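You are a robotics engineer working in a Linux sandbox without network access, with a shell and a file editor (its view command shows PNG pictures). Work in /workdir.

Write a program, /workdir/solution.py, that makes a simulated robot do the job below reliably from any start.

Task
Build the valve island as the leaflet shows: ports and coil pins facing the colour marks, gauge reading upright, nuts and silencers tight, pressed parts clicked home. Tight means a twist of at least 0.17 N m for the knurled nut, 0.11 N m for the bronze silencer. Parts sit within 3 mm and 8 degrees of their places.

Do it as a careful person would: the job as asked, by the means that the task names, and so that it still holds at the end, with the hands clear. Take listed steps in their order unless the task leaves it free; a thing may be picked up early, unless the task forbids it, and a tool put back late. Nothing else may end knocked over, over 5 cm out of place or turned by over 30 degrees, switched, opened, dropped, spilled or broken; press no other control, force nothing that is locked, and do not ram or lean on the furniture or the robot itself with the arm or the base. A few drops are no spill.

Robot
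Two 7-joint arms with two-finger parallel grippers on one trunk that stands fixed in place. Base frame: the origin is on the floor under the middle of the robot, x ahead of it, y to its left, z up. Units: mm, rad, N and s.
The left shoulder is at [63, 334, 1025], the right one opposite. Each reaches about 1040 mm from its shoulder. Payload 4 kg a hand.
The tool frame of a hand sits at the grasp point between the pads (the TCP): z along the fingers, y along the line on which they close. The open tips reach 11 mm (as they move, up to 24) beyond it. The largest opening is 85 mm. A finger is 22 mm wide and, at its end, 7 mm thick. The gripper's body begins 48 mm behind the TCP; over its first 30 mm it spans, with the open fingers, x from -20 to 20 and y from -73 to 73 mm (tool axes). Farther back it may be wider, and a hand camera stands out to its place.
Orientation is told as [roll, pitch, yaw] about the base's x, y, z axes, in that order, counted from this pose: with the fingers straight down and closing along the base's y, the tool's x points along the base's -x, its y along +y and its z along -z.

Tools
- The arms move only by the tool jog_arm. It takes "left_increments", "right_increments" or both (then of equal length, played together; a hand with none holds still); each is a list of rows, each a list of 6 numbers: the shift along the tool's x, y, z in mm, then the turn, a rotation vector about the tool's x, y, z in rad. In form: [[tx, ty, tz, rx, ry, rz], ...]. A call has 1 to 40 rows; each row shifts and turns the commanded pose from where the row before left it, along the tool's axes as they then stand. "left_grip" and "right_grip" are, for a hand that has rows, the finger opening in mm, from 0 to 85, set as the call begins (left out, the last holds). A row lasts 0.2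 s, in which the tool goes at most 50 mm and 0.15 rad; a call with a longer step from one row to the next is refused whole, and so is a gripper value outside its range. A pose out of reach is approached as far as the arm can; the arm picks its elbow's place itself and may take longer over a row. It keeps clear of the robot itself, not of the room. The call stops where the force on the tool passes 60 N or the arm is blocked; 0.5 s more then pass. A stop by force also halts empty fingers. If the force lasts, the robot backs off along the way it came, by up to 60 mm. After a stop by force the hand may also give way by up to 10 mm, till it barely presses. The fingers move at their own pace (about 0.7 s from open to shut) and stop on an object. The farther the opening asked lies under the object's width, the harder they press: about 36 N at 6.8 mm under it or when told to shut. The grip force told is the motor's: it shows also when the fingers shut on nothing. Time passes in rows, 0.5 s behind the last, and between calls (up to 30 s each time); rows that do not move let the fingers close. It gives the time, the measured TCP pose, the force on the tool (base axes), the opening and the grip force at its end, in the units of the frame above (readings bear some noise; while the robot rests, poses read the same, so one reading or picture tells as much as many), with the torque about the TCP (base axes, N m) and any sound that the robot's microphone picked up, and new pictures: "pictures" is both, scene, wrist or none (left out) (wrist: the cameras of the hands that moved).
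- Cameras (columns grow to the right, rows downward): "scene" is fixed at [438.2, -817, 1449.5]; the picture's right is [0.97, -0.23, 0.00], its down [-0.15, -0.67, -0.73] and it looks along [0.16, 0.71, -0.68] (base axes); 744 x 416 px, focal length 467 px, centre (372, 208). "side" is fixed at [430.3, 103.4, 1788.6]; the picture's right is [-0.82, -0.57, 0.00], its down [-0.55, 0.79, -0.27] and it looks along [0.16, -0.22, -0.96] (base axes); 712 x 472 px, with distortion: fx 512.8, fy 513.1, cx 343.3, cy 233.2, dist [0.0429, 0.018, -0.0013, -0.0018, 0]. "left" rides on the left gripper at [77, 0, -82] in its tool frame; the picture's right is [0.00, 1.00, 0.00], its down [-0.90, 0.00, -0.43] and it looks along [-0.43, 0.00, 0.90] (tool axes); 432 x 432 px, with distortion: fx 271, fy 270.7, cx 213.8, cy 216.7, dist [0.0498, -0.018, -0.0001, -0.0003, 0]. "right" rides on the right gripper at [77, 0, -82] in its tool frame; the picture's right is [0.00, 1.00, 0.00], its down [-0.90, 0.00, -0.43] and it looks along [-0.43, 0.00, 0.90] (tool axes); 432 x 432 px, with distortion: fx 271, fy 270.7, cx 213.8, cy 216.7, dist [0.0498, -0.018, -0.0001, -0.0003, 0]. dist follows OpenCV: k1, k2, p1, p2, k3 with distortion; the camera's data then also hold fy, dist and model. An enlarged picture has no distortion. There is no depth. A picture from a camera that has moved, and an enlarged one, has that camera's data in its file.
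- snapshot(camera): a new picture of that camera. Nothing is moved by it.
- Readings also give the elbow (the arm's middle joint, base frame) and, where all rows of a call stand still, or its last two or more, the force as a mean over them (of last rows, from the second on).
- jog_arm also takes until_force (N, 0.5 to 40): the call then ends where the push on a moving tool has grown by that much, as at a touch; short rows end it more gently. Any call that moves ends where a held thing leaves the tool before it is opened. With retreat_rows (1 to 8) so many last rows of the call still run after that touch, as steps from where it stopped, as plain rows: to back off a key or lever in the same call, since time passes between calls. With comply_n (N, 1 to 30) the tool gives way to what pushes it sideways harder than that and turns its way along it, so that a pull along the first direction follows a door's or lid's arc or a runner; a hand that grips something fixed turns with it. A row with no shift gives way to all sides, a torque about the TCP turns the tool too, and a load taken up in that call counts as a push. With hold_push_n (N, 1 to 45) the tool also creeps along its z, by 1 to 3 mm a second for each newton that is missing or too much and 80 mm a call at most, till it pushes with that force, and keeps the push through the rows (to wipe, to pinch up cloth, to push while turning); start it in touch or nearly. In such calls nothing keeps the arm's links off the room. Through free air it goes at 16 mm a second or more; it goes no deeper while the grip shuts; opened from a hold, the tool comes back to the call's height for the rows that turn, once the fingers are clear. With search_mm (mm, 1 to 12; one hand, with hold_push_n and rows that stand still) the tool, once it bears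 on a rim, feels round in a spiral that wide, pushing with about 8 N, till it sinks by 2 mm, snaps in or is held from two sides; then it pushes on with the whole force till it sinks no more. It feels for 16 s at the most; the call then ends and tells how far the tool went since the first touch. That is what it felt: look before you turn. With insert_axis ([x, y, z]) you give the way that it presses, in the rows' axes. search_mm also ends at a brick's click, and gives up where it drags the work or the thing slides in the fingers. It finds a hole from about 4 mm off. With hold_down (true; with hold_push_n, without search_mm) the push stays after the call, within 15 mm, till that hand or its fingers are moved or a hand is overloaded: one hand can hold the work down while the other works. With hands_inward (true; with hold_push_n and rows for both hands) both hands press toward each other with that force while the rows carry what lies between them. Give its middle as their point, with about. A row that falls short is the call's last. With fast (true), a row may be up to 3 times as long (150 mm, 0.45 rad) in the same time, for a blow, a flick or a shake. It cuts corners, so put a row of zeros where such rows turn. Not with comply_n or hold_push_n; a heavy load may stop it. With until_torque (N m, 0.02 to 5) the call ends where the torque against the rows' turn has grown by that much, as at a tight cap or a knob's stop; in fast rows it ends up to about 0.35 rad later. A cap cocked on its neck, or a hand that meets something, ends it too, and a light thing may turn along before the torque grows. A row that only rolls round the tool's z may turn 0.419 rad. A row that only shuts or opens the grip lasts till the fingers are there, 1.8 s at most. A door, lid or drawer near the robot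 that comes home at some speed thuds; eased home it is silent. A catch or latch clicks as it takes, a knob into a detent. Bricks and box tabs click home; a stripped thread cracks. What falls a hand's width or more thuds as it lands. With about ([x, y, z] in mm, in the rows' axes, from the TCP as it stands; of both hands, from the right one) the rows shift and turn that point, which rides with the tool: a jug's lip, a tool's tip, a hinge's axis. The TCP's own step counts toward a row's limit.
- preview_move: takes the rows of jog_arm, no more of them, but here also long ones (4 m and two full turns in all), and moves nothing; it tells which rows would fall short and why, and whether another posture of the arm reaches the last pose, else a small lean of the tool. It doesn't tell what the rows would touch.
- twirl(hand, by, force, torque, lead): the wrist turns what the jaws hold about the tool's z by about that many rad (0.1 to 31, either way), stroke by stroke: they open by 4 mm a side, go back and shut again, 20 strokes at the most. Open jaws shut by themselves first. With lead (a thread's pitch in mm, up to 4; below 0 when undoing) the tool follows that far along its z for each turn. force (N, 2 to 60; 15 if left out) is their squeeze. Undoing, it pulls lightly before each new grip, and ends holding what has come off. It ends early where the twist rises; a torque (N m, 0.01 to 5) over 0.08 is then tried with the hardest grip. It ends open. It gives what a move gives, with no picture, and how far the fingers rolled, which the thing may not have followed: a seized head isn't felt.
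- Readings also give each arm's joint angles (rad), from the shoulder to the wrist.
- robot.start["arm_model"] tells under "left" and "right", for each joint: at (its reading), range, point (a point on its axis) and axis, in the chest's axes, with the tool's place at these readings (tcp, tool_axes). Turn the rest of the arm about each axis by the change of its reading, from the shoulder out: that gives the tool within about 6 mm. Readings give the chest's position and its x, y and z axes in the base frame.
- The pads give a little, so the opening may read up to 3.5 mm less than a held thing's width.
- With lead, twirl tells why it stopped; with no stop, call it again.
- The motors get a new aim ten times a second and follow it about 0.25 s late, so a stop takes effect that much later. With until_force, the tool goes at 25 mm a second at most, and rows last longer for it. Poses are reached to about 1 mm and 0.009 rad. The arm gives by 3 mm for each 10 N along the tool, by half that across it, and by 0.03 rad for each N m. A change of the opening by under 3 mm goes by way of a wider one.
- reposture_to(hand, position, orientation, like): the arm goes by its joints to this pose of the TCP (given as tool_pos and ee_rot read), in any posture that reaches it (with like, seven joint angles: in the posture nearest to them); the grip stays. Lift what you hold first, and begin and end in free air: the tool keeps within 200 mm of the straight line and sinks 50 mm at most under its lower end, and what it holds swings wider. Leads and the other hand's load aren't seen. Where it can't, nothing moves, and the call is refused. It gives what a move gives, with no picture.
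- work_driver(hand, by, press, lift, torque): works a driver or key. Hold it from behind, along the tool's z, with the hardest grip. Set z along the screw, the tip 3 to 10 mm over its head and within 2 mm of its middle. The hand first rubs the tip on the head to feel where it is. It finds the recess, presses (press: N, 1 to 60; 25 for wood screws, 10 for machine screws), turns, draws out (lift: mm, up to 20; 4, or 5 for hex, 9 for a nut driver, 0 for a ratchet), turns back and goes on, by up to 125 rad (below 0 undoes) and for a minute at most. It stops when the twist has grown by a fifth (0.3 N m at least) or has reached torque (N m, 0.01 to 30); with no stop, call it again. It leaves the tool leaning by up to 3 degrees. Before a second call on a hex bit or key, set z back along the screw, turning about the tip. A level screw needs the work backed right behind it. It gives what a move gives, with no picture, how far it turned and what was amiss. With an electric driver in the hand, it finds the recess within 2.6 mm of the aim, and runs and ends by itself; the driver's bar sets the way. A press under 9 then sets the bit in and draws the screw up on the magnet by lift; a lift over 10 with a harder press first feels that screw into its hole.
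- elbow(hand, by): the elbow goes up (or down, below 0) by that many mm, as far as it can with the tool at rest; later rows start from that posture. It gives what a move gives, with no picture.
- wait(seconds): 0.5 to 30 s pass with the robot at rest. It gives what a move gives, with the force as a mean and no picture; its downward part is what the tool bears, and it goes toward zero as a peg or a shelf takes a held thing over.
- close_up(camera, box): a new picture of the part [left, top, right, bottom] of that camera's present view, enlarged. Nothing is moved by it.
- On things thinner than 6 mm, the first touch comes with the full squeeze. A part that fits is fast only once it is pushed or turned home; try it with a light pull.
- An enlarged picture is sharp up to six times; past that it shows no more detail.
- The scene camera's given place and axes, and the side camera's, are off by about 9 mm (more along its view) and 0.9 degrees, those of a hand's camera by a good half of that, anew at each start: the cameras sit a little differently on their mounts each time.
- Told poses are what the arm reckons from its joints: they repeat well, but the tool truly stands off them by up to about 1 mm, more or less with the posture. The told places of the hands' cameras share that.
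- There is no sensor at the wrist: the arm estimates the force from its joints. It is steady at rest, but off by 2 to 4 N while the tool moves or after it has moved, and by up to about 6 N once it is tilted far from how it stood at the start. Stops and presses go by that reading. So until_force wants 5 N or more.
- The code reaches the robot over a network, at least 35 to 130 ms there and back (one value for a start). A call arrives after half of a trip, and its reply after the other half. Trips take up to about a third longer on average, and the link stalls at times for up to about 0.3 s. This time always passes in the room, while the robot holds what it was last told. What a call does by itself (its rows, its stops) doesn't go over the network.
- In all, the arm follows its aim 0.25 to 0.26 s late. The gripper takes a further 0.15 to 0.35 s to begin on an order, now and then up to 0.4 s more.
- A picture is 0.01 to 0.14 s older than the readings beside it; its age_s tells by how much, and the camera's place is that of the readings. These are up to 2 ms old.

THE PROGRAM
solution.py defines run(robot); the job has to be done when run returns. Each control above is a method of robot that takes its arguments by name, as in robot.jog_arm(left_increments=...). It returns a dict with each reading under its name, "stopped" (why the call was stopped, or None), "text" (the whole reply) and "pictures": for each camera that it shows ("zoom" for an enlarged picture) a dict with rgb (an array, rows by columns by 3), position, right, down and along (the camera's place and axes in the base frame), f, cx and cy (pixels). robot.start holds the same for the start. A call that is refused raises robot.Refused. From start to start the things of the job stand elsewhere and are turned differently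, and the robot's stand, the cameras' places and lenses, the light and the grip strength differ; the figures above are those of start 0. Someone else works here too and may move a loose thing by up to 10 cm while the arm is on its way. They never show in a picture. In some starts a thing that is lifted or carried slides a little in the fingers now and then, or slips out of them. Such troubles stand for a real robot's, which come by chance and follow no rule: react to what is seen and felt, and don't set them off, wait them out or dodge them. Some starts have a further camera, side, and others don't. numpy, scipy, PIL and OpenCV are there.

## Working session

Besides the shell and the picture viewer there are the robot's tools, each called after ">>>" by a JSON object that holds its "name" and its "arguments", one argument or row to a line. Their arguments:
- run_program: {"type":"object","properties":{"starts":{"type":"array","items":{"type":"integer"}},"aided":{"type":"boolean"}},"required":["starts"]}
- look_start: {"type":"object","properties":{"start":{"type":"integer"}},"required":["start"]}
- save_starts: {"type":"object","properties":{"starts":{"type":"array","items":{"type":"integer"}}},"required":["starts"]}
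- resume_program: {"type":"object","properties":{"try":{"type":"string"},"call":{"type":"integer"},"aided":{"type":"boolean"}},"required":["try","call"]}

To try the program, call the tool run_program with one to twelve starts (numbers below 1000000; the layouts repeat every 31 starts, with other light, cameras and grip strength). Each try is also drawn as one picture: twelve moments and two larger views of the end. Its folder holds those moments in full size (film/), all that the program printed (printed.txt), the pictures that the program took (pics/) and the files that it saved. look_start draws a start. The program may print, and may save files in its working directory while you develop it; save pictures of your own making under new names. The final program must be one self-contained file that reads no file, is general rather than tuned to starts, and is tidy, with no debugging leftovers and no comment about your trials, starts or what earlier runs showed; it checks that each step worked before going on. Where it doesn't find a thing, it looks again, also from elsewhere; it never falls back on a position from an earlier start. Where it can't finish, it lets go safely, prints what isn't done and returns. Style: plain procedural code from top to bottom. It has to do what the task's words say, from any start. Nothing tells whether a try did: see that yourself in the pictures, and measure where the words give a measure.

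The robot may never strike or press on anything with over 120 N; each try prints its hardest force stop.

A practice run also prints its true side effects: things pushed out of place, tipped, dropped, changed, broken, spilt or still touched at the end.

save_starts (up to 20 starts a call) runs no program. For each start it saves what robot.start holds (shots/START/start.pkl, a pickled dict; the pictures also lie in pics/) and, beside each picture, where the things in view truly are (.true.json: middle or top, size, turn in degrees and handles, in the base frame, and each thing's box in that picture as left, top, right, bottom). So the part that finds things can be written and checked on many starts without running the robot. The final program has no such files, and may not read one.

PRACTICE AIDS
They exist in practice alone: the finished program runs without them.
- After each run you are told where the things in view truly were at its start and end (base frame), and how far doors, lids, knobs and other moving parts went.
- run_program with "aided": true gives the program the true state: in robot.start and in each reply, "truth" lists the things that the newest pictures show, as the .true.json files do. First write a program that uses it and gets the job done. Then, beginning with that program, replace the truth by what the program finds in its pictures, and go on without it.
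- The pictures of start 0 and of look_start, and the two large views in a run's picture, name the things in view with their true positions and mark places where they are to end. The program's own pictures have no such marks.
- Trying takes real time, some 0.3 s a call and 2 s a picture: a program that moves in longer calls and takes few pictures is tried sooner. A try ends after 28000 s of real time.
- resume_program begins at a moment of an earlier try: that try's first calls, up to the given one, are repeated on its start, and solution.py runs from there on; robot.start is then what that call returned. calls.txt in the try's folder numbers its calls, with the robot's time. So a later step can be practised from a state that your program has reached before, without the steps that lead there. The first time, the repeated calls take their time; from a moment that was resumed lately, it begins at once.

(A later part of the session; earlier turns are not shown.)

```bash
cd /workdir && cat src/60_planning.py
```

```text
# ---------------------------------------------------------------- room to move

MAP_CORNER = np.array([250.0, -800.0])
MAP_SIZE = (850, 1500)                      # cells of 1 mm
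MARGINS = (1, 2, 4, 7, 11, 16)
CARRYING_HEIGHT = 45.0                      # clears small parts even if they have been moved


def draw_heights(heights, solids):
    """Raises a map of heights to the tops of the solids."""
    for body in solids:
        low = np.clip(np.floor(body["corners"][:, :2].min(0) - MAP_CORNER), 0, MAP_SIZE).astype(int)
        high = np.clip(np.ceil(body["corners"][:, :2].max(0) - MAP_CORNER) + 1, 0, MAP_SIZE).astype(int)
        cells = np.dstack(np.mgrid[low[0]:high[0], low[1]:high[1]]) + MAP_CORNER
        upward = body["normals"][:, 2] + 1e-6
        levels = (body["offsets"] - cells @ body["normals"][:, :2].T) / upward
        top, bottom = levels[..., upward > 0].min(2), levels[..., upward < 0].max(2)
        patch = heights[low[0]:high[0], low[1]:high[1]]
        patch[:] = np.maximum(patch, np.where(top > bottom, top, 0))
    return heights


def map_terrain(without=None, parts=None):
    """Maps how high things stand on the bench, once for each margin round them."""
    if "fixed heights" not in world:
        fixed = fixtures() + placed(SCREW_TABS + [WALL], world["bench"]) + placed([LEAFLET_FOOT], world["leaflet"])
        world["fixed heights"] = draw_heights(np.full(MAP_SIZE, BENCH_HEIGHT, np.float32), fixed)
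    parts = [part for part in world["parts"] if part is not without] if parts is None else parts
    heights = draw_heights(world["fixed heights"].copy(), [body for part in parts for body in solids_of(part)])
    layers = []
    for before, margin in zip((0,) + MARGINS, MARGINS):
        heights = cv2.dilate(heights, disc(margin - before))
        layers.append(heights + 1 + 0.4 * margin)
    world["terrain"] = np.array(layers)


def skin(solids, spacing):
    """Points all over bodies that have four corners below and four above."""
    points = []
    for body in solids:
        cube = body["corners"][[0, 1, 3, 2, 4, 5, 7, 6]].reshape(2, 2, 2, 3)
        for axis in range(3):
            first, last = np.moveaxis(cube, axis, 0)
            count = int(np.ceil(norm(last - first, axis=-1).max() / spacing)) + 1
            cube = np.linspace(first, last, count, axis=axis)
        outer = np.pad(np.zeros(np.subtract(cube.shape[:3], 2), bool), 1, constant_values=True)
        points.append(cube[outer])
    return np.vstack(points)


@lru_cache(maxsize=None)
def hand_cloud(opening):
    """Points on the hand in the tool's frame, each with the least margin that it has to keep."""
    fingers = finger_solids(opening)
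    half = len(fingers) // 2
    groups = [skin(fingers[:2] + fingers[half:half + 2], 6), skin(fingers[2:half] + fingers[half + 2:], 10),
              np.vstack([skin(HAND_BOXES, 18), HAND_RINGS])]
    return np.vstack(groups), np.repeat([0, 1, 3], [len(group) for group in groups])


def depth_in_terrain(poses, points, layers):
    """How deep the deepest of the points lies in the terrain, for each pose."""
    spots = points @ poses[:, :3, :3].transpose(0, 2, 1) + poses[:, None, :3, 3]
    cells = np.clip(spots[..., :2] - MAP_CORNER + 0.5, 0, np.subtract(MAP_SIZE, 1)).astype(int)
    return (world["terrain"][layers, cells[..., 0], cells[..., 1]] - spots[..., 2]).max(1)


def crowding(poses, opening):
    """A cost for how little room the hand has at each pose; infinite where it has none."""
    points, layers = hand_cloud(opening)
    costs = np.full(len(poses), np.inf)
    left = np.flatnonzero(depth_in_terrain(poses, points[::9], layers[::9]) < 0)
    for extra, cost in enumerate((5.0, 1.5, 0.0)):
        left = left[depth_in_terrain(poses[left], points, layers + extra) < 0]
        costs[left] = cost
    return costs


def has_room(pose, opening):
    """Whether the hand would keep clear at a pose, but for what the margins can make up for."""
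    return depth_in_terrain(pose[None], *hand_cloud(round(opening)))[0] < 4


def strain(hand, poses, rise=70.0):
    """A cost for how awkward each pose is to reach and to rise from; infinite where out of reach."""
    stretch = np.maximum(*(norm(wrist(poses) + [0, 0, z] - shoulder(hand), axis=-1) for z in (0, rise)))
    turned = abs(wrist_turn(hand, poses))
    crossed = np.maximum(-SIDE[hand] * wrist(poses)[..., 1], 0)
    costs = (np.maximum(stretch - 620, 0) / 60) ** 2 + (turned / 110) ** 4 + (crossed / 120) ** 2
    return np.where((stretch > 300) & (stretch < 712) & (turned < 160) & (crossed < 200), costs, np.inf)


def low_way(path, heights, load):
    """The path raised no more than to the heights that it needs, so that what slips has no long fall."""
    under = path[:, 2, 3] - (path[:, 2, :3] @ load.T + path[:, 2, 3:]).min(1)
    heights = np.maximum(heights, BENCH_HEIGHT + CARRYING_HEIGHT + under)
    heights[[0, -1]] = np.maximum(heights[[0, -1]], path[[0, -1], 2, 3])
    steps = np.arange(len(path))
    heights = np.max(heights - 10 * np.maximum(abs(steps - steps[:, None]) - 2, 0), 1)
    heights = np.minimum(np.maximum.accumulate(heights), np.maximum.accumulate(heights[::-1])[::-1])
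    return [shift(z=heights[step] - path[step, 2, 3]) @ path[step] for step in (*steps[:-1:2], -1)]


def route(hand, start, end, opening, load=None):
    """Poses that lead the hand, and the points of its load, from start to end over all that is between."""
    points = hand_cloud(round(opening))[0]
    points = points if load is None else np.vstack([points, load])
    front = world["bench"][0, 3] - 40
    options = []
    for stops in ([start, end], [start, *(shift(min(front - pose[0, 3], 0)) @ pose for pose in (start, end)), end]):
        path = np.array(path_through(hand, stops, 10.0, 0.06))
        ends = np.minimum(*(norm(path[:, :2, 3] - pose[:2, 3], axis=1)
                            + 60 * norm(path[:, :3, :3] - pose[:3, :3], axis=(1, 2)) for pose in (start, end)))
        layers = np.clip(ends // 8, 0, 4).astype(int)[:, None]
        heights = path[:, 2, 3] + depth_in_terrain(path, points, layers) + 15
        if load is None:
            way = [shift(z=max(heights.max() - pose[2, 3], 0)) @ pose for pose in stops]
        else:
            way = low_way(path, heights, load)
        options.append((max(heights.max(), min(start[2, 3], end[2, 3])) + 40 * len(stops), way + [end]))
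    return min(options, key=lambda option: option[0])[1]


def in_reach(hand, poses):
    """Asks the robot whether the tool can go through the poses."""
    for mm in (60.0, 120.0, 250.0, 500.0):
        rows = rows_through(hand, poses, mm, mm / 300)
        if len(rows) <= 40:
            break
    try:
        return "every row is in reach" in command("preview_move", **{hand + "_increments": rows})["text"]
    except world["robot"].Refused:
        return False


# ---------------------------------------------------------------- grasps

def grasps_at(floor, tip_z, headings, width, cost, leans=range(-50, 61, 10), top=np.inf):
    """Ways to hold a part over a spot of the floor that it rests on, each with a cost.

    'floor' and the tool's poses are in the part's frame. 'tip_z' is the fingertips' height over that floor;
    the pads have to get well under the 'top' of a flat part.
    """
    grasps = []
    for heading in headings:
        axes = floor @ turn("z", heading)
        for lean in leans:
            best = float(np.clip(lean / 5, -5, 5))
            z = max(tip_z, 2.8 + 11 * abs(np.sin(np.radians(lean))))
            for ahead in sorted({best, -1.5 * np.sign(lean), 8.0 * np.sign(lean + 1)}):
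                if z - ahead * np.tan(np.radians(lean)) < top - 4:
                    grasps.append({"tool": axes @ aimed([ahead, 0, z], 0, lean) @ shift(z=-fingertip(width)),
                                   "axes": axes, "width": width, "firm": cost < 4,
                                   "cost": cost + ((lean - 15) / 28) ** 2 + abs(ahead - best) / 4})
    return grasps


def beside(z, radius, side=180):
    """The floor under a part that lies on its side, with the heading 'side' of its own frame pointing up."""
    return turn("z", side) @ shift(z=z) @ turn("y", 90) @ shift(z=-radius)


def overhead(z):
    """The floor under a part that stands on its head."""
    return shift(z=z) @ turn("x", 180)


def symmetries(kind, pose):
    """The turns that leave a part looking as it did."""
    step = 10 if kind in ROUND and not shows_dial(kind, pose) else 180 if kind == "plate" else 360
    return np.array([turn("z", angle) for angle in range(0, 360, step)])


def stances(kind, pose, wanted=True, wider=0.0, aside=0.0, sweep=0):
    """For each hand and wanted grasp of a part at a pose: the least cost, the tool's pose and the opening.

    The fingers open by 'wider' more than usual, their middle is 'aside' of the part's, and the hand
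    keeps room to turn by 'sweep' degrees.
    """
    grasps = GRASPS[kind]
    tools = pose @ symmetries(kind, pose)[None] @ np.array([grasp["tool"] for grasp in grasps])[:, None]
    tools = tools @ shift(y=aside)
    widths = np.array([grasp["width"] for grasp in grasps])
    strains = np.array([strain(hand, tools) for hand in HANDS])
    usable = np.isfinite(strains).any(0) & (tools[..., 2, 2] < -0.45) & (abs(tools[..., 2, 1]) < 0.6)
    usable &= np.reshape(wanted, (-1, 1))
    room, openings = np.full(usable.shape, np.inf), np.zeros(usable.shape)
    for width in np.unique(widths):
        chosen = usable & (widths == width)[:, None]
        if chosen.any():
            chosen[chosen] = np.isfinite(crowding(tools[chosen], width + 2))
            choices = np.minimum(width + wider + np.array(list(GAPS)), 85)
            costs = np.full((len(choices), chosen.sum()), np.inf)
            for row, opening, cost in zip(costs, choices, GAPS.values()):
                tight = costs.min(0) > cost
                deeper = shift(z=fingertip(width) - fingertip(opening))
                row[tight] = cost + crowding(tools[chosen][tight] @ deeper, opening)
            room[chosen], openings[chosen] = costs.min(0), choices[costs.argmin(0)]
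    costs = np.max([np.roll(strains + room, step, 2) for step in range(sweep // 10 + 1)], 0)
    return best_turns(pose, costs, tools, openings)


def best_turns(pose, costs, tools, openings):
    rows, best = np.arange(len(tools)), costs.argmin(2)
    return {"pose": pose, "cost": costs.min(2), "tool": tools[rows, best], "opening": openings[rows, best],
            "turns": (costs, tools, openings)}


def all_round(stance):
    """The stances on a round part, apart for each stretch of the way round it."""
    costs, tools, openings = stance["turns"]
    return [{**stance, **best_turns(stance["pose"], costs[:, :, i:i + 2], tools[:, i:i + 2], openings[:, i:i + 2])}
            for i in range(0, costs.shape[2], 2)]


def swung(part, degrees):
    """A part's pose once it is turned where it lies."""
    middle = centre_of(part)
    return shift(*middle) @ turn("z", degrees) @ shift(*-middle) @ part["pose"]


def rough_stances(part, skew, aside):
    """Stances that are askew or off the middle, from which the closing fingers square the part up.

    They do so only across a part's narrow side, and not on a disc that stands on its rim.
    """
    on_rim = part["kind"] in ("nut", "gauge") and abs(part["pose"][2, 2]) < 0.5
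    wanted = [10 * bool(aside) < grasp["width"] < 42 and not (on_rim and skew) for grasp in GRASPS[part["kind"]]]
    source = stances(part["kind"], swung(part, skew), wanted, 0.55 * abs(skew) + 2 * abs(aside), aside)
    return {**source, "cost": source["cost"] + abs(skew) / 4 + abs(aside) / 4, "rough": True}


def is_top_heavy(part):
    return part["kind"] in STEM_LENGTH and tilt_of(part["pose"]) < 70


def leg_costs(kind, first, second):
    return first["cost"] + second["cost"] + second["beyond"] + [grasp["cost"] for grasp in GRASPS[kind]]


def free_spots():
    """The roomiest places in front of the manifold: to the left, in the middle and to the right."""
    taken = world["terrain"][0] > BENCH_HEIGHT + 3
    x, y = np.mgrid[:MAP_SIZE[0], :MAP_SIZE[1]] + MAP_CORNER[:, None, None]
    taken |= x < world["bench"][0, 3] - 240
    room = np.minimum(cv2.distanceTransform(np.uint8(~taken), cv2.DIST_L2, 3), 75)
    spots = []
    for middle in (220, 0, -220):
        cell = np.argmax(room - 0.12 * np.hypot(x - 520, 0.7 * (y - middle)) - 1000 * (room < 48))
        spots.append((x.flat[cell], y.flat[cell]))
    return spots


def possible(stops):
    """Which grasps either hand can take at one of the stops."""
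    return np.isfinite([stop["cost"] for stop in stops]).any((0, 1))


def add_stopovers(kind, upright, sources, targets):
    """Adds places on the bench from where a part can be taken anew, each with the cost of what follows."""
    rests = [rest for rest in attitudes(kind, upright, 30 if upright else 60) if upright or abs(rest[2, 2]) < 0.1]
    if kind == "gauge" and upright:
        rests = [turn("z", heading) for heading in range(0, 360, 60)]
    # A nut that is laid on its side is let go just above the bench, since the pads stand out past it.
    level = BENCH_HEIGHT + 4.5 * (kind == "nut" and not upright)
    wanted = possible(sources + targets)
    for spot in free_spots():
        for rest in rests:
            pose = settled(kind, shift(*spot) @ rest @ shift(*-middle_of(kind)), level)
            stop = stances(kind, pose, wanted)
            stop["beyond"] = REGRASP_COST + min(leg_costs(kind, stop, target).min() for target in targets)
            targets.append(stop)


def best_legs(kind, sources, targets, direct):
    """The cheapest ways from a source to a target, each with the course that the tool takes."""
    costs = np.array([[leg_costs(kind, source, target) for target in targets] for source in sources])
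    last = np.array([target["beyond"] == 0 for target in targets])
    costs[np.outer([not direct or "rough" in source for source in sources], last)] = np.inf
    order = np.argsort(costs, axis=None)[:min(np.isfinite(costs).sum(), 200)]
    legs = []
    for s, t, h, g in zip(*np.unravel_index(order, costs.shape)):
        start, end, pose = sources[s]["tool"][h, g], targets[t]["tool"][h, g], targets[t]["pose"]
        started = pose @ turn("z", -FIRST_TURN * (last[t] and kind in THREADS)) @ inv(pose) @ end
        legs.append({"cost": costs[s, t, h, g], "hand": HANDS[h], "grasp": GRASPS[kind][g], "last": last[t],
                     "from": start, "opening": sources[s]["opening"][h, g],
                     "to": end, "release": targets[t]["opening"][h, g], "end": pose,
                     "course": [shift(z=70) @ start, start, shift(z=70) @ start, shift(z=60) @ end, end, started]})
    return legs


def plan_legs(part, goal, thorough=True, direct=True):
    """Ways to carry a part to its goal, or else to where it can be taken anew; the best first."""
    kind = part["kind"]
    direct = direct and (kind != "gauge" or shows_dial(kind, part["pose"]))
    map_terrain(part)
    sources = [stances(kind, part["pose"])]
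    firm = [grasp["firm"] for grasp in GRASPS[kind]]
    targets = [{**stances(kind, goal, firm, sweep=FIRST_TURN * (kind in THREADS)), "beyond": 0.0}]
    if tilt_of(part["pose"]) > 20:
        sources, targets = all_round(sources[0]) if tilt_of(part["pose"]) > 160 else sources, all_round(targets[0])
    legs = best_legs(kind, sources, targets, direct)
    if not thorough or (legs and legs[0]["cost"] < REGRASP_COST + 2):
        return legs
    if min(source["cost"].min() for source in sources) > 5:
        sources += [rough_stances(part, skew, 0) for skew in (-30, -15, 15, 30)]
    if min(source["cost"].min() for source in sources) > 12 and not is_top_heavy(part):
        sources += [rough_stances(part, skew, aside) for skew in (-36, -22, 0, 22, 36) for aside in (-10, 0, 10)]
    for upright in (True, False):
        if possible(sources).any() and (upright or not legs):
            add_stopovers(kind, upright, sources, targets)
            legs = best_legs(kind, sources, targets, direct)
    return legs


def pushers(height):
    """Poses of the shut hand about to push along x at the origin, on a part of that height; and their costs."""
    tools, costs = [], []
    for lean in (0, 15, 30, 42, 54):
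        for toward in range(0, 360 if lean else 1, 15):
            for square in range(0, 360, 45):
                tool = turn("z", toward) @ turn("y", lean) @ turn("z", square - toward) @ FINGERS_DOWN
                points = apply(tool, hand_cloud(0)[0])
                floor = points[:, 2].min() - 4
                low = points[points[:, 2] < floor + height]
                front = low[low[:, 0] > low[:, 0].max() - 2]
                tools.append(shift(-front[:, 0].max(), -front[:, 1].mean(), -floor) @ tool)
                costs.append(lean / 30 + (front[:, 2].min() - floor) / 10 - np.ptp(front[:, 1]) / 10)
    return np.array(tools), np.array(costs)


def push_starts(part, frame, tools, costs):
    """The best poses from which to push a part along a frame's x, with their costs for either hand."""
    x, y, _ = apply(inv(frame) @ part["pose"], cloud_of(part["kind"])).T
    asides = np.array([0, -7, 7, -14, 14])
    starts = np.vstack([frame @ shift(x[abs(y - aside) < 12].min(initial=0) - 5, aside) @ tools for aside in asides])
    swing = 2 * np.ptp(x) / np.ptp(y) + abs(asides[:, None]) / 5        # how much the part tends to swing aside
    costs = np.array([strain(hand, starts, 40) for hand in HANDS]) + np.ravel(costs + swing)
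    reached = np.isfinite(costs).any(0)
    costs[:, reached] += crowding(starts[reached], 0)
    best = np.argsort(costs.min(0))[:150]
    return starts[best], costs[:, best]


def awkwardness(part, push):
    """How hard a part will be to grip after a push that may also turn it."""
    costs = [stances(part["kind"], push @ swung(part, angle))["cost"].min() for angle in range(-40, 41, 20)]
    return np.minimum(costs, 25).mean() + push[0, 3] / 25


def plan_nudges(part):
    """Ways to push a part that can't be gripped to where it can, with shut fingers; the best first."""
    points = apply(part["pose"], cloud_of(part["kind"]))
    points = points[points[:, 2] > part["level"] + 7]
    tools, costs = pushers(points[:, 2].max() - part["level"])
    frames = [shift(*centre_of(part)[:2], part["level"]) @ turn("z", heading) for heading in range(0, 360, 15)]
    map_terrain()
    options = [(frame[:3, 0], *push_starts(part, frame, tools, costs)) for frame in frames]
    map_terrain(part)
    points = points[depth_in_terrain(np.array([shift(*point) for point in points]), np.zeros((1, 3)), 1) < 0]
    plans = []
    for way, starts, costs in options:
        for length in range(5, 161, 5):
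            push = shift(*length * way)
            if not len(points) or depth_in_terrain(push[None], points, 0)[0] > 0:
                break
            if length % 20:
                continue
            ends = shift(*5 * way) @ push @ starts
            costs[np.isinf(crowding(ends, 0) + [strain(hand, ends, 40) for hand in HANDS])] = np.inf
            if not np.isfinite(costs).any():
                break
            h, index = np.unravel_index(costs.argmin(), costs.shape)
            plans.append({"cost": costs.min() + awkwardness(part, push) + length / 30, "hand": HANDS[h],
                          "course": [shift(z=50) @ starts[index], starts[index], ends[index]], "push": push})
    return sorted(plans, key=lambda plan: plan["cost"])


GAPS = {14.0: 0.0, 9.0: 0.7, 5.0: 2.5}        # how much wider than the part the fingers open, and the cost
REGRASP_COST = 6.0
EITHER_WAY = (0, 180)
CROSSWISE = (90, 270)
ALL_ROUND = range(0, 360, 15)
FEW_LEANS = (-20, 0, 20, 40)
VALVE_GRASPS = (grasps_at(shift(-3), 8, EITHER_WAY, 30, 0)
                + grasps_at(shift(8), 40, ALL_ROUND, 9, 3)
                + grasps_at(shift(-4.6), 10, CROSSWISE, 69, 5)
                + grasps_at(shift(-17) @ beside(14, 15, 90), 8, CROSSWISE, 29, 5, FEW_LEANS)
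                + grasps_at(shift(-17) @ beside(14, 15, 270), 8, CROSSWISE, 29, 5, FEW_LEANS)
                + grasps_at(beside(14, 30), 35, EITHER_WAY, 30, 5, FEW_LEANS))
GRASPS = {
    **{colour + " valve": VALVE_GRASPS for colour in VALVE_COLOURS},
    "plate": (grasps_at(shift(), 3, [0], 30, 0)
              + grasps_at(shift(), 3, [90], 60, 3.5)
              + grasps_at(shift(y=4), 13, [90], 60, 4, (20, 24, 30))
              + grasps_at(beside(8, 15, 90), 12, CROSSWISE, 16, 4, FEW_LEANS)
              + grasps_at(overhead(16), 3, [90], 60, 4)),
    "coil": (grasps_at(shift(-1), 10, EITHER_WAY, 22, 0)
             + grasps_at(shift(-1), 21, EITHER_WAY, 22, 3)
             + grasps_at(shift(-7), 6, CROSSWISE, 38, 6)
             + grasps_at(shift(-2) @ beside(15, 11, 90), 6, CROSSWISE, 30, 4)
             + grasps_at(shift(-2) @ beside(15, 11, 270), 6, CROSSWISE, 30, 4)
             + grasps_at(beside(15, 12), 10, EITHER_WAY, 22, 4, FEW_LEANS)
             + grasps_at(overhead(30), 10, EITHER_WAY, 22, 4)),
    "nut": (grasps_at(shift(), 3, [0], 24, 0)
            + grasps_at(shift(), 8.5, [0], 24, 2.5, range(-25, 31, 5))
            + grasps_at(shift(2), 14, [0], 24, 4, (20, 22, 24, 27, 30))
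            + grasps_at(beside(9, 12), 6, EITHER_WAY, 24, 4, FEW_LEANS)
            + grasps_at(beside(7.5, 12), 6, CROSSWISE, 15, 5, FEW_LEANS)
            + grasps_at(overhead(15), 3, [0], 24, 4, top=11)),
    "silencer": (grasps_at(shift(), 21, [0], 20, 0)
                 + grasps_at(shift(), 35, [0], 19, 4)
                 + grasps_at(beside(29, 10), 6, EITHER_WAY, 20, 3, FEW_LEANS)
                 + grasps_at(beside(21.6, 10), 4, CROSSWISE, 43, 4, [0])),
    "coupling": (grasps_at(shift(), 27, [0], 23, 0)
                 + grasps_at(shift(), 37, [0], 23, 3)
                 + grasps_at(beside(35, 11.5), 7, EITHER_WAY, 23, 3, FEW_LEANS)
                 + grasps_at(beside(26, 11.5), 5, CROSSWISE, 52, 4, [0])),
    "gauge": (grasps_at(shift(), 24, ALL_ROUND, 39.4, 0)
              + grasps_at(beside(31, 19.7), 12, EITHER_WAY, 39.4, 4)
              + grasps_at(overhead(40), 3, [0], 39.4, 4)),
}
```

```bash
cd /workdir && cat src/70_looking.py src/90_job.py
```

```text
# ---------------------------------------------------------------- looking round

def travel(hand, pose, opening=None):
    """Takes the hand over everything on the bench to a pose, where it is to have an opening."""
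    width = min(float(reading(hand, "width")), 85)
    narrow, wide = sorted((width, width if opening is None else opening))
    if wide - narrow < 5 or np.isfinite(crowding(np.array([tool_pose(hand), pose]), round(wide))).all():
        return move(hand, *route(hand, tool_pose(hand), pose, wide), grip=opening)
    set_fingers(hand, narrow)
    there = move(hand, *route(hand, tool_pose(hand), pose, narrow))
    if there and opening > narrow:
        set_fingers(hand, opening)
    return there


def reposture(hand, pose, joints):
    """Takes the arm by its joints to a pose and a posture. Tells whether it found a way."""
    try:
        command("reposture_to", hand=hand, position=pose[:3, 3].tolist(), like=list(joints),
                orientation=Rotation.from_matrix((pose @ turn("y", 180))[:3, :3]).as_euler("xyz").tolist())
    except world["robot"].Refused:
        return False
    return True


def unwind(hand):
    """Brings the arm to its resting posture: at once, or else in stages that keep the hand high and off the wall."""
    if reposture(hand, rest_pose(hand), REST_JOINTS):
        return
    joints, shares = reading(hand, "joint angles"), np.linspace(0.1, 1, 10)[:, None]
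    courses = [joints + shares * (REST_JOINTS - joints) + np.sin(np.pi * shares) * [swing, rise, 0, fold, 0, 0, 0]
               for swing in (-0.4, 0, 0.4) for rise in (-0.5, -0.25, 0) for fold in (-0.3, 0, 0.3)]

    def clearance(course):
        poses = np.array([arm_at(hand, stage)[0] for stage in course])
        x, y, z = np.vstack([poses[:, :3, 3], wrist(poses)]).T
        return min(z.min() - BENCH_HEIGHT - 100, world["manifold"][hand][0, 3] - x.max(), (SIDE[hand] * y).min())

    course = max(courses, key=clearance)
    if clearance(course) < 0 or not all(reposture(hand, arm_at(hand, stage)[0], stage.tolist()) for stage in course):
        raise RuntimeError(f"the {hand} arm could not be unwound")


def park(hand):
    """Takes a hand to its rest and unwinds its arm there. Tells whether anything had to move."""
    away = error_to(hand, rest_pose(hand))[0] > 20
    if away:
        (travel if "terrain" in world else move)(hand, rest_pose(hand))
    wound = abs(reading(hand, "joint angles") - REST_JOINTS).max() > 0.25
    if wound:
        unwind(hand)
    return away or wound


def make_room_for(hand):
    """Parks the other hand, and this one too if its arm has drifted into a cramped posture."""
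    park(HANDS[hand == HANDS[0]])
    joints = reading(hand, "joint angles")
    if joints[1] < 0.2 or joints[5] < 0 or abs(joints[2] - REST_JOINTS[2]) > 0.9:
        park(hand)


def least_contortion(hand, poses):
    """The cost of the easier way through the poses, and whether that is by way of the arm's rest."""
    direct = contortion(hand, reading(hand, "joint angles"), poses)
    return (direct, False) if direct < 1.5 else min((direct, False), (contortion(hand, REST_JOINTS, poses) + 1.5, True))


def easiest(plans, count):
    """The best few of some plans once the arm's contortion along their courses is counted in."""
    ranked = []
    for plan in sorted(plans, key=lambda plan: plan["cost"]):
        if sum(other["cost"] <= plan["cost"] for other in ranked) < count:
            ranked.append({**plan, "cost": plan["cost"] + least_contortion(plan["hand"], plan["course"])[0]})
    return sorted(ranked, key=lambda plan: plan["cost"])[:count]


def can_reach(hand, poses):
    """Whether the empty hand can go through the poses, if need be from its rest."""
    if least_contortion(hand, poses)[1]:
        park(hand)
    return in_reach(hand, poses) or (park(hand) and in_reach(hand, poses))


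def find_manifold():
    """The manifold's rough pose, looked for from one place after another."""
    for hand, x, y in (("left", 660, -40), ("right", 660, -40), ("left", 560, 100), ("right", 560, -150)):
        make_room_for(hand)
        move(hand, viewpoint([x, y, BENCH_HEIGHT + MANIFOLD_HEIGHT], 330, -20 * SIDE[hand]), grip=85)
        score, pose = spot_manifold(photograph(hand))
        if score > 0.4:
            return pose
    raise RuntimeError("the manifold was not found")


def calibrate(hand, manifold):
    """Finds how the hand's camera sits on its mount. Gives the manifold's pose as this arm reckons it."""
    make_room_for(hand)
    side, pictures = SIDE[hand], []
    for farther in (0, 30):
        for y, distance, heading, lean in ((-50, 200, -20, 27), (40, 180, -65, 30), (0, 270, -35, 35),
                                           (30, 220, -20, 50), (50, 190, 25, 40), (110, 200, -5, 27)):
            move(hand, viewpoint(apply(manifold, [0, y * side, 0]), distance + farther, heading * side, lean), grip=85)
            pictures.append(photograph(hand))
        error, pose, misfit = solve_mount(pictures, manifold)
        if misfit < 0.7:
            world["mount error"][hand] = error
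            return pose
    raise RuntimeError(f"the {hand} hand's camera could not make out the manifold")


def survey_views(hand, variant=0):
    """Pictures of the hand's half of the bench. Each variant looks from other places."""
    make_room_for(hand)
    dx, dy, heading = ((0, 0, 0), (45, -75, 0), (-10, 60, -30))[variant % 3]
    pictures = []
    for x, y in ((30, 120), (-210, 120), (-210, 390), (30, 390)):
        point = apply(world["manifold"][hand], [x + dx, (y + dy) * SIDE[hand] - 40, -MANIFOLD_HEIGHT])
        views = [viewpoint(point, 310, heading * SIDE[hand], lean) for lean in (CAMERA_LEAN, 33, 40)]
        view = next((view for view in views if np.isfinite(strain(hand, view, 0))), views[0])
        if "terrain" in world:
            travel(hand, view, 85)
        else:
            move(hand, view, grip=85)
        pictures.append(photograph(hand))
    return pictures


def read_survey(pictures):
    """Takes stock of the standing parts first, and looks for lying ones while any are lacking."""
    for picture in pictures:
        take_stock(picture, thorough=False)
    for picture in pictures:
        if any(len(parts_of(kind)) < COUNT[kind] for kind in SOLIDS):
            take_stock(picture)
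    map_terrain()


def get_bearings():
    """Finds the manifold, the leaflet and the loose parts."""
    for hand in HANDS:
        park(hand)
    manifold, pictures = find_manifold(), []
    for hand in HANDS:
        manifold = world["manifold"][hand] = calibrate(hand, manifold)
        pictures += survey_views(hand)
    world["bench"] = twist(np.mean([untwist(pose) for pose in world["manifold"].values()], 0))
    world["leaflet"] = find_leaflet(pictures)
    read_survey(pictures)
    for kind in SOLIDS:
        if world["searches"] < 2 and len(parts_of(kind)) < COUNT[kind]:
            search_bench(kind)


def search_bench(kind):
    """Looks the bench over anew, from other places than before, till all parts of a kind are known."""
    world["searches"] += 1
    map_terrain()
    for hand in sorted(HANDS, key=lambda hand: -error_to(hand, rest_pose(hand))[0]):
        if len(parts_of(kind)) < COUNT[kind]:
            read_survey(survey_views(hand, world["searches"]))


def look_at(hand, point, heading, distance=200.0, radius=None, own=None):
    """Brings the camera to where it has a clear view of a point, and takes a picture."""
    make_room_for(hand)
    map_terrain()
    choices = [(turned, lean, farther) for turned in range(-180, 180, 15) for lean in (10, 20, 30, 40, 50)
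               for farther in (0, 50, 100)]
    views = np.array([viewpoint(point, distance + farther, heading + turned, lean)
                      for turned, lean, farther in choices])
    costs = np.array([abs(turned) / 25 + abs(lean - 27) / 12 + farther / 40 for turned, lean, farther in choices])
    costs += 0.5 * strain(hand, views, 0) + 3 * crowding(shift(z=-15) @ views, 85)
    screens = screens_near(point, own)
    targets = point + np.array([[9, 9, 3], [9, -9, 3], [-9, 9, 3], [-9, -9, 3]])
    plans = [{"cost": cost + 2 * hidden(targets, (view @ CAMERA_MOUNT)[:3, 3], screens).sum(), "hand": hand,
              "course": [view]} for view, cost in zip(views, costs) if np.isfinite(cost)]
    for plan in easiest(plans, 8):
        if can_reach(hand, plan["course"]):
            travel(hand, *plan["course"], 85)
            break
    return photograph(hand) if radius is None else photograph(hand, point, radius)
# ---------------------------------------------------------------- the job

def loose(kind):
    return [part for part in parts_of(kind) if not part["fitted"]]


def loose_near(kind, spot):
    near = [part for part in loose(kind) if norm(centre_of(part) - spot) < 40]
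    return min(near, key=lambda part: norm(centre_of(part) - spot), default=None)


def choose_part(kind, goal):
    """The loose part of a kind that is easiest to bring to the goal."""
    def effort(part):
        legs = plan_legs(part, goal, thorough=False)
        return (legs[0]["cost"] if legs else 20) + 8 * part.get("misses", 0) + 10 * (part["score"] < SURE_SCORE)

    return loose(kind)[0] if len(loose(kind)) == 1 else min(loose(kind), key=effort)


def in_danger_from(part):
    """A top-heavy part that stands so close to this one that it would topple when this one is lifted."""
    points, above = apply(part["pose"], cloud_of(part["kind"])), centre_of(part) + [0, 0, 1000]
    overlap = 1 if tilt_of(part["pose"]) < 10 else -2
    return next((other for other in world["parts"] if other is not part and not other["fitted"]
                 and is_top_heavy(other) and hidden(points, above, solids_of(other), overlap).any()), None)


def fetch(part, goal, direct=True):
    """Looks closely at a loose part and picks it up. Gives the plan that it followed, or None."""
    kind, spot, way_up, misses = part["kind"], centre_of(part), part["pose"][:3, 2], part.get("misses", 0)
    legs = plan_legs(part, goal, thorough=False)
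    hand = legs[0]["hand"] if legs else HANDS[int(spot[1] < 0)]
    heading = heading_of(legs[0]["from"]) if legs else bearing(hand, spot)
    take_stock(look_at(hand, spot, heading + (0, 40, -40)[misses % 3], own=part))
    spot = centre_of(loose_near(kind, spot) or part)
    take_stock(photograph(hand, spot, 70), anew=spot)
    part = loose_near(kind, spot)
    if part is None:
        return None
    if kind in TURNED_OVER and part["pose"][:3, 2] @ way_up < -0.5:
        part["pose"] = part["pose"] @ TURNED_OVER[kind]
    part["misses"] = misses + 1
    if direct and misses < 3 and in_danger_from(part):
        stand_in_open(in_danger_from(part))
        return None
    skipped = 2 * max(misses - 1, 0)
    legs = easiest(plan_legs(part, goal, direct=direct), 15 + skipped)
    for leg in (legs[skipped:] + legs[:skipped])[:15]:
        hand = leg["hand"]
        make_room_for(hand)
        if can_reach(hand, leg["course"]):
            note("leg", kind, leg, part)
            return leg if pick_up(part, leg) else None
    nudge(part)
    return None


def clear_hand():
    """Stands a part that is still held on the bench; looks for one that has slipped out."""
    load = world["load"]
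    hand, kind = load["hand"], load["kind"]
    if reading(hand, "width") > 4:
        map_terrain()
        spot = min(free_spots(), key=lambda spot: norm(spot - tool_pose(hand)[:2, 3]))
        # A part that has slid to another width may hang much lower.
        sag = 0 if holds(hand, load["grasp"]) else 60
        load["held"] = inv(shift(z=-sag) @ load_pose()) @ tool_pose(hand)
        load["grasp"] = {**load["grasp"], "width": float(reading(hand, "width"))}
        rests = attitudes(kind, True) + [rest for rest in attitudes(kind, False) if tilt_of(rest) > 80]
        rest = max((rest @ spin for rest in rests for spin in symmetries(kind, FINGERS_DOWN)),
                   key=lambda rest: np.sum(rest[:3, :3] * load_pose()[:3, :3]))
        put_down(settled(kind, shift(*spot) @ rest, BENCH_HEIGHT), load["grasp"]["width"] + 14, sag + 8)
    if world["load"] and reading(hand, "width") > 4:
        raise RuntimeError(f"the {kind} could not be carried on")
    if world["load"]:
        world["load"] = None
        below = np.r_[apply(tool_pose(hand), [0, 0, 15])[:2], BENCH_HEIGHT + 15]
        move(hand, raised(hand, max(900 - tool_pose(hand)[2, 3], 0)), within=25)
        take_stock(look_at(hand, below, bearing(hand, below), 280))


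def stand_in_open(part):
    """Takes a loose part to a free place on the bench."""
    leg = fetch(part, world["bench"] @ shift(*dict(STEPS)[part["kind"]]), direct=False)
    if leg:
        put_down(leg["end"], leg["release"])
    if world["load"]:
        clear_hand()


def gets_hemmed_in(part):
    """Whether the parts that are fitted before it would leave the hand much less room to take it."""
    if abs(apply(inv(world["bench"]), centre_of(part))[0]) > 130:
        return False
    last = max(index for index, (kind, _) in enumerate(STEPS) if kind == part["kind"])
    costs = []
    for steps in (STEPS[:last], []):
        map_terrain(parts=[{"kind": kind, "pose": world["bench"] @ shift(*place)} for kind, place in steps])
        costs.append(stances(part["kind"], part["pose"])["cost"].min())
        if costs[0] < 7:
            return False
    return costs[0] > costs[1] + 3


def bring_forward():
    """Stands such parts in the open as the growing island would put out of reach."""
    for _ in range(6):
        part = next(filter(gets_hemmed_in, world["parts"]), None)
        if part is None:
            break
        stand_in_open(part)
    map_terrain()


def do_step(kind, place):
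    """Brings one part to its place and fits it, trying anew after any mishap."""
    goal, searches = world["bench"] @ shift(*place), 0
    for _ in range(16):
        while not loose(kind):
            if searches == 3:
                raise RuntimeError(f"no loose {kind} was found")
            searches += 1
            search_bench(kind)
        leg = fetch(choose_part(kind, goal), goal)
        if leg is None:
            continue
        if not leg["last"]:
            put_down(leg["end"], leg["release"])
        elif fit_load(place, leg["release"]):
            return
        if world["load"]:
            clear_hand()
    raise RuntimeError(f"the {kind} could not be fitted")


def inspect():
    """Looks the finished island over once more, and notes the parts that are not at their places."""
    for hand, y in (("left", 81), ("left", -27), ("right", -170)):
        manifold = world["manifold"][hand]
        picture = look_at(hand, apply(manifold, [0, y, 30]), 0, 200, 100)
        for part in world["parts"]:
            if part["fitted"] and abs(part["place"][1] - y) < 65:
                if not sits_right(picture, part["kind"], manifold @ shift(*part["place"]), part)[1]:
                    world["faults"].append(f"a {part['kind']} was not seen to sit right")


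def withdraw():
    """Stands on the bench whatever is still held, and takes both hands clear."""
    for action in [clear_hand] * bool(world["load"]) + [lambda: park("left"), lambda: park("right")]:
        try:
            action()
        except Exception as trouble:
            print(f"While withdrawing: {trouble}.")


def run(robot):
    world.clear()
    world.update({"robot": robot, "reading": robot.start, "lens": robot.start["pictures"], "manifold": {},
                  "mount error": {hand: np.eye(4) for hand in HANDS}, "parts": [], "load": None, "searches": 0,
                  "clicked": False, "faults": []})
    steps = list(STEPS)
    try:
        get_bearings()
        bring_forward()
        while steps:
            do_step(*steps[0])
            steps.pop(0)
            if "sprung" in world:
                press_back()
        inspect()
    except Exception as trouble:
        world["faults"].append(str(trouble))
    if steps:
        world["faults"].append("still to be fitted: " + ", ".join(kind for kind, _ in steps))
    withdraw()
    print("Not done: " + "; ".join(world["faults"]) + "." if world["faults"] else "The valve island is built.")
```

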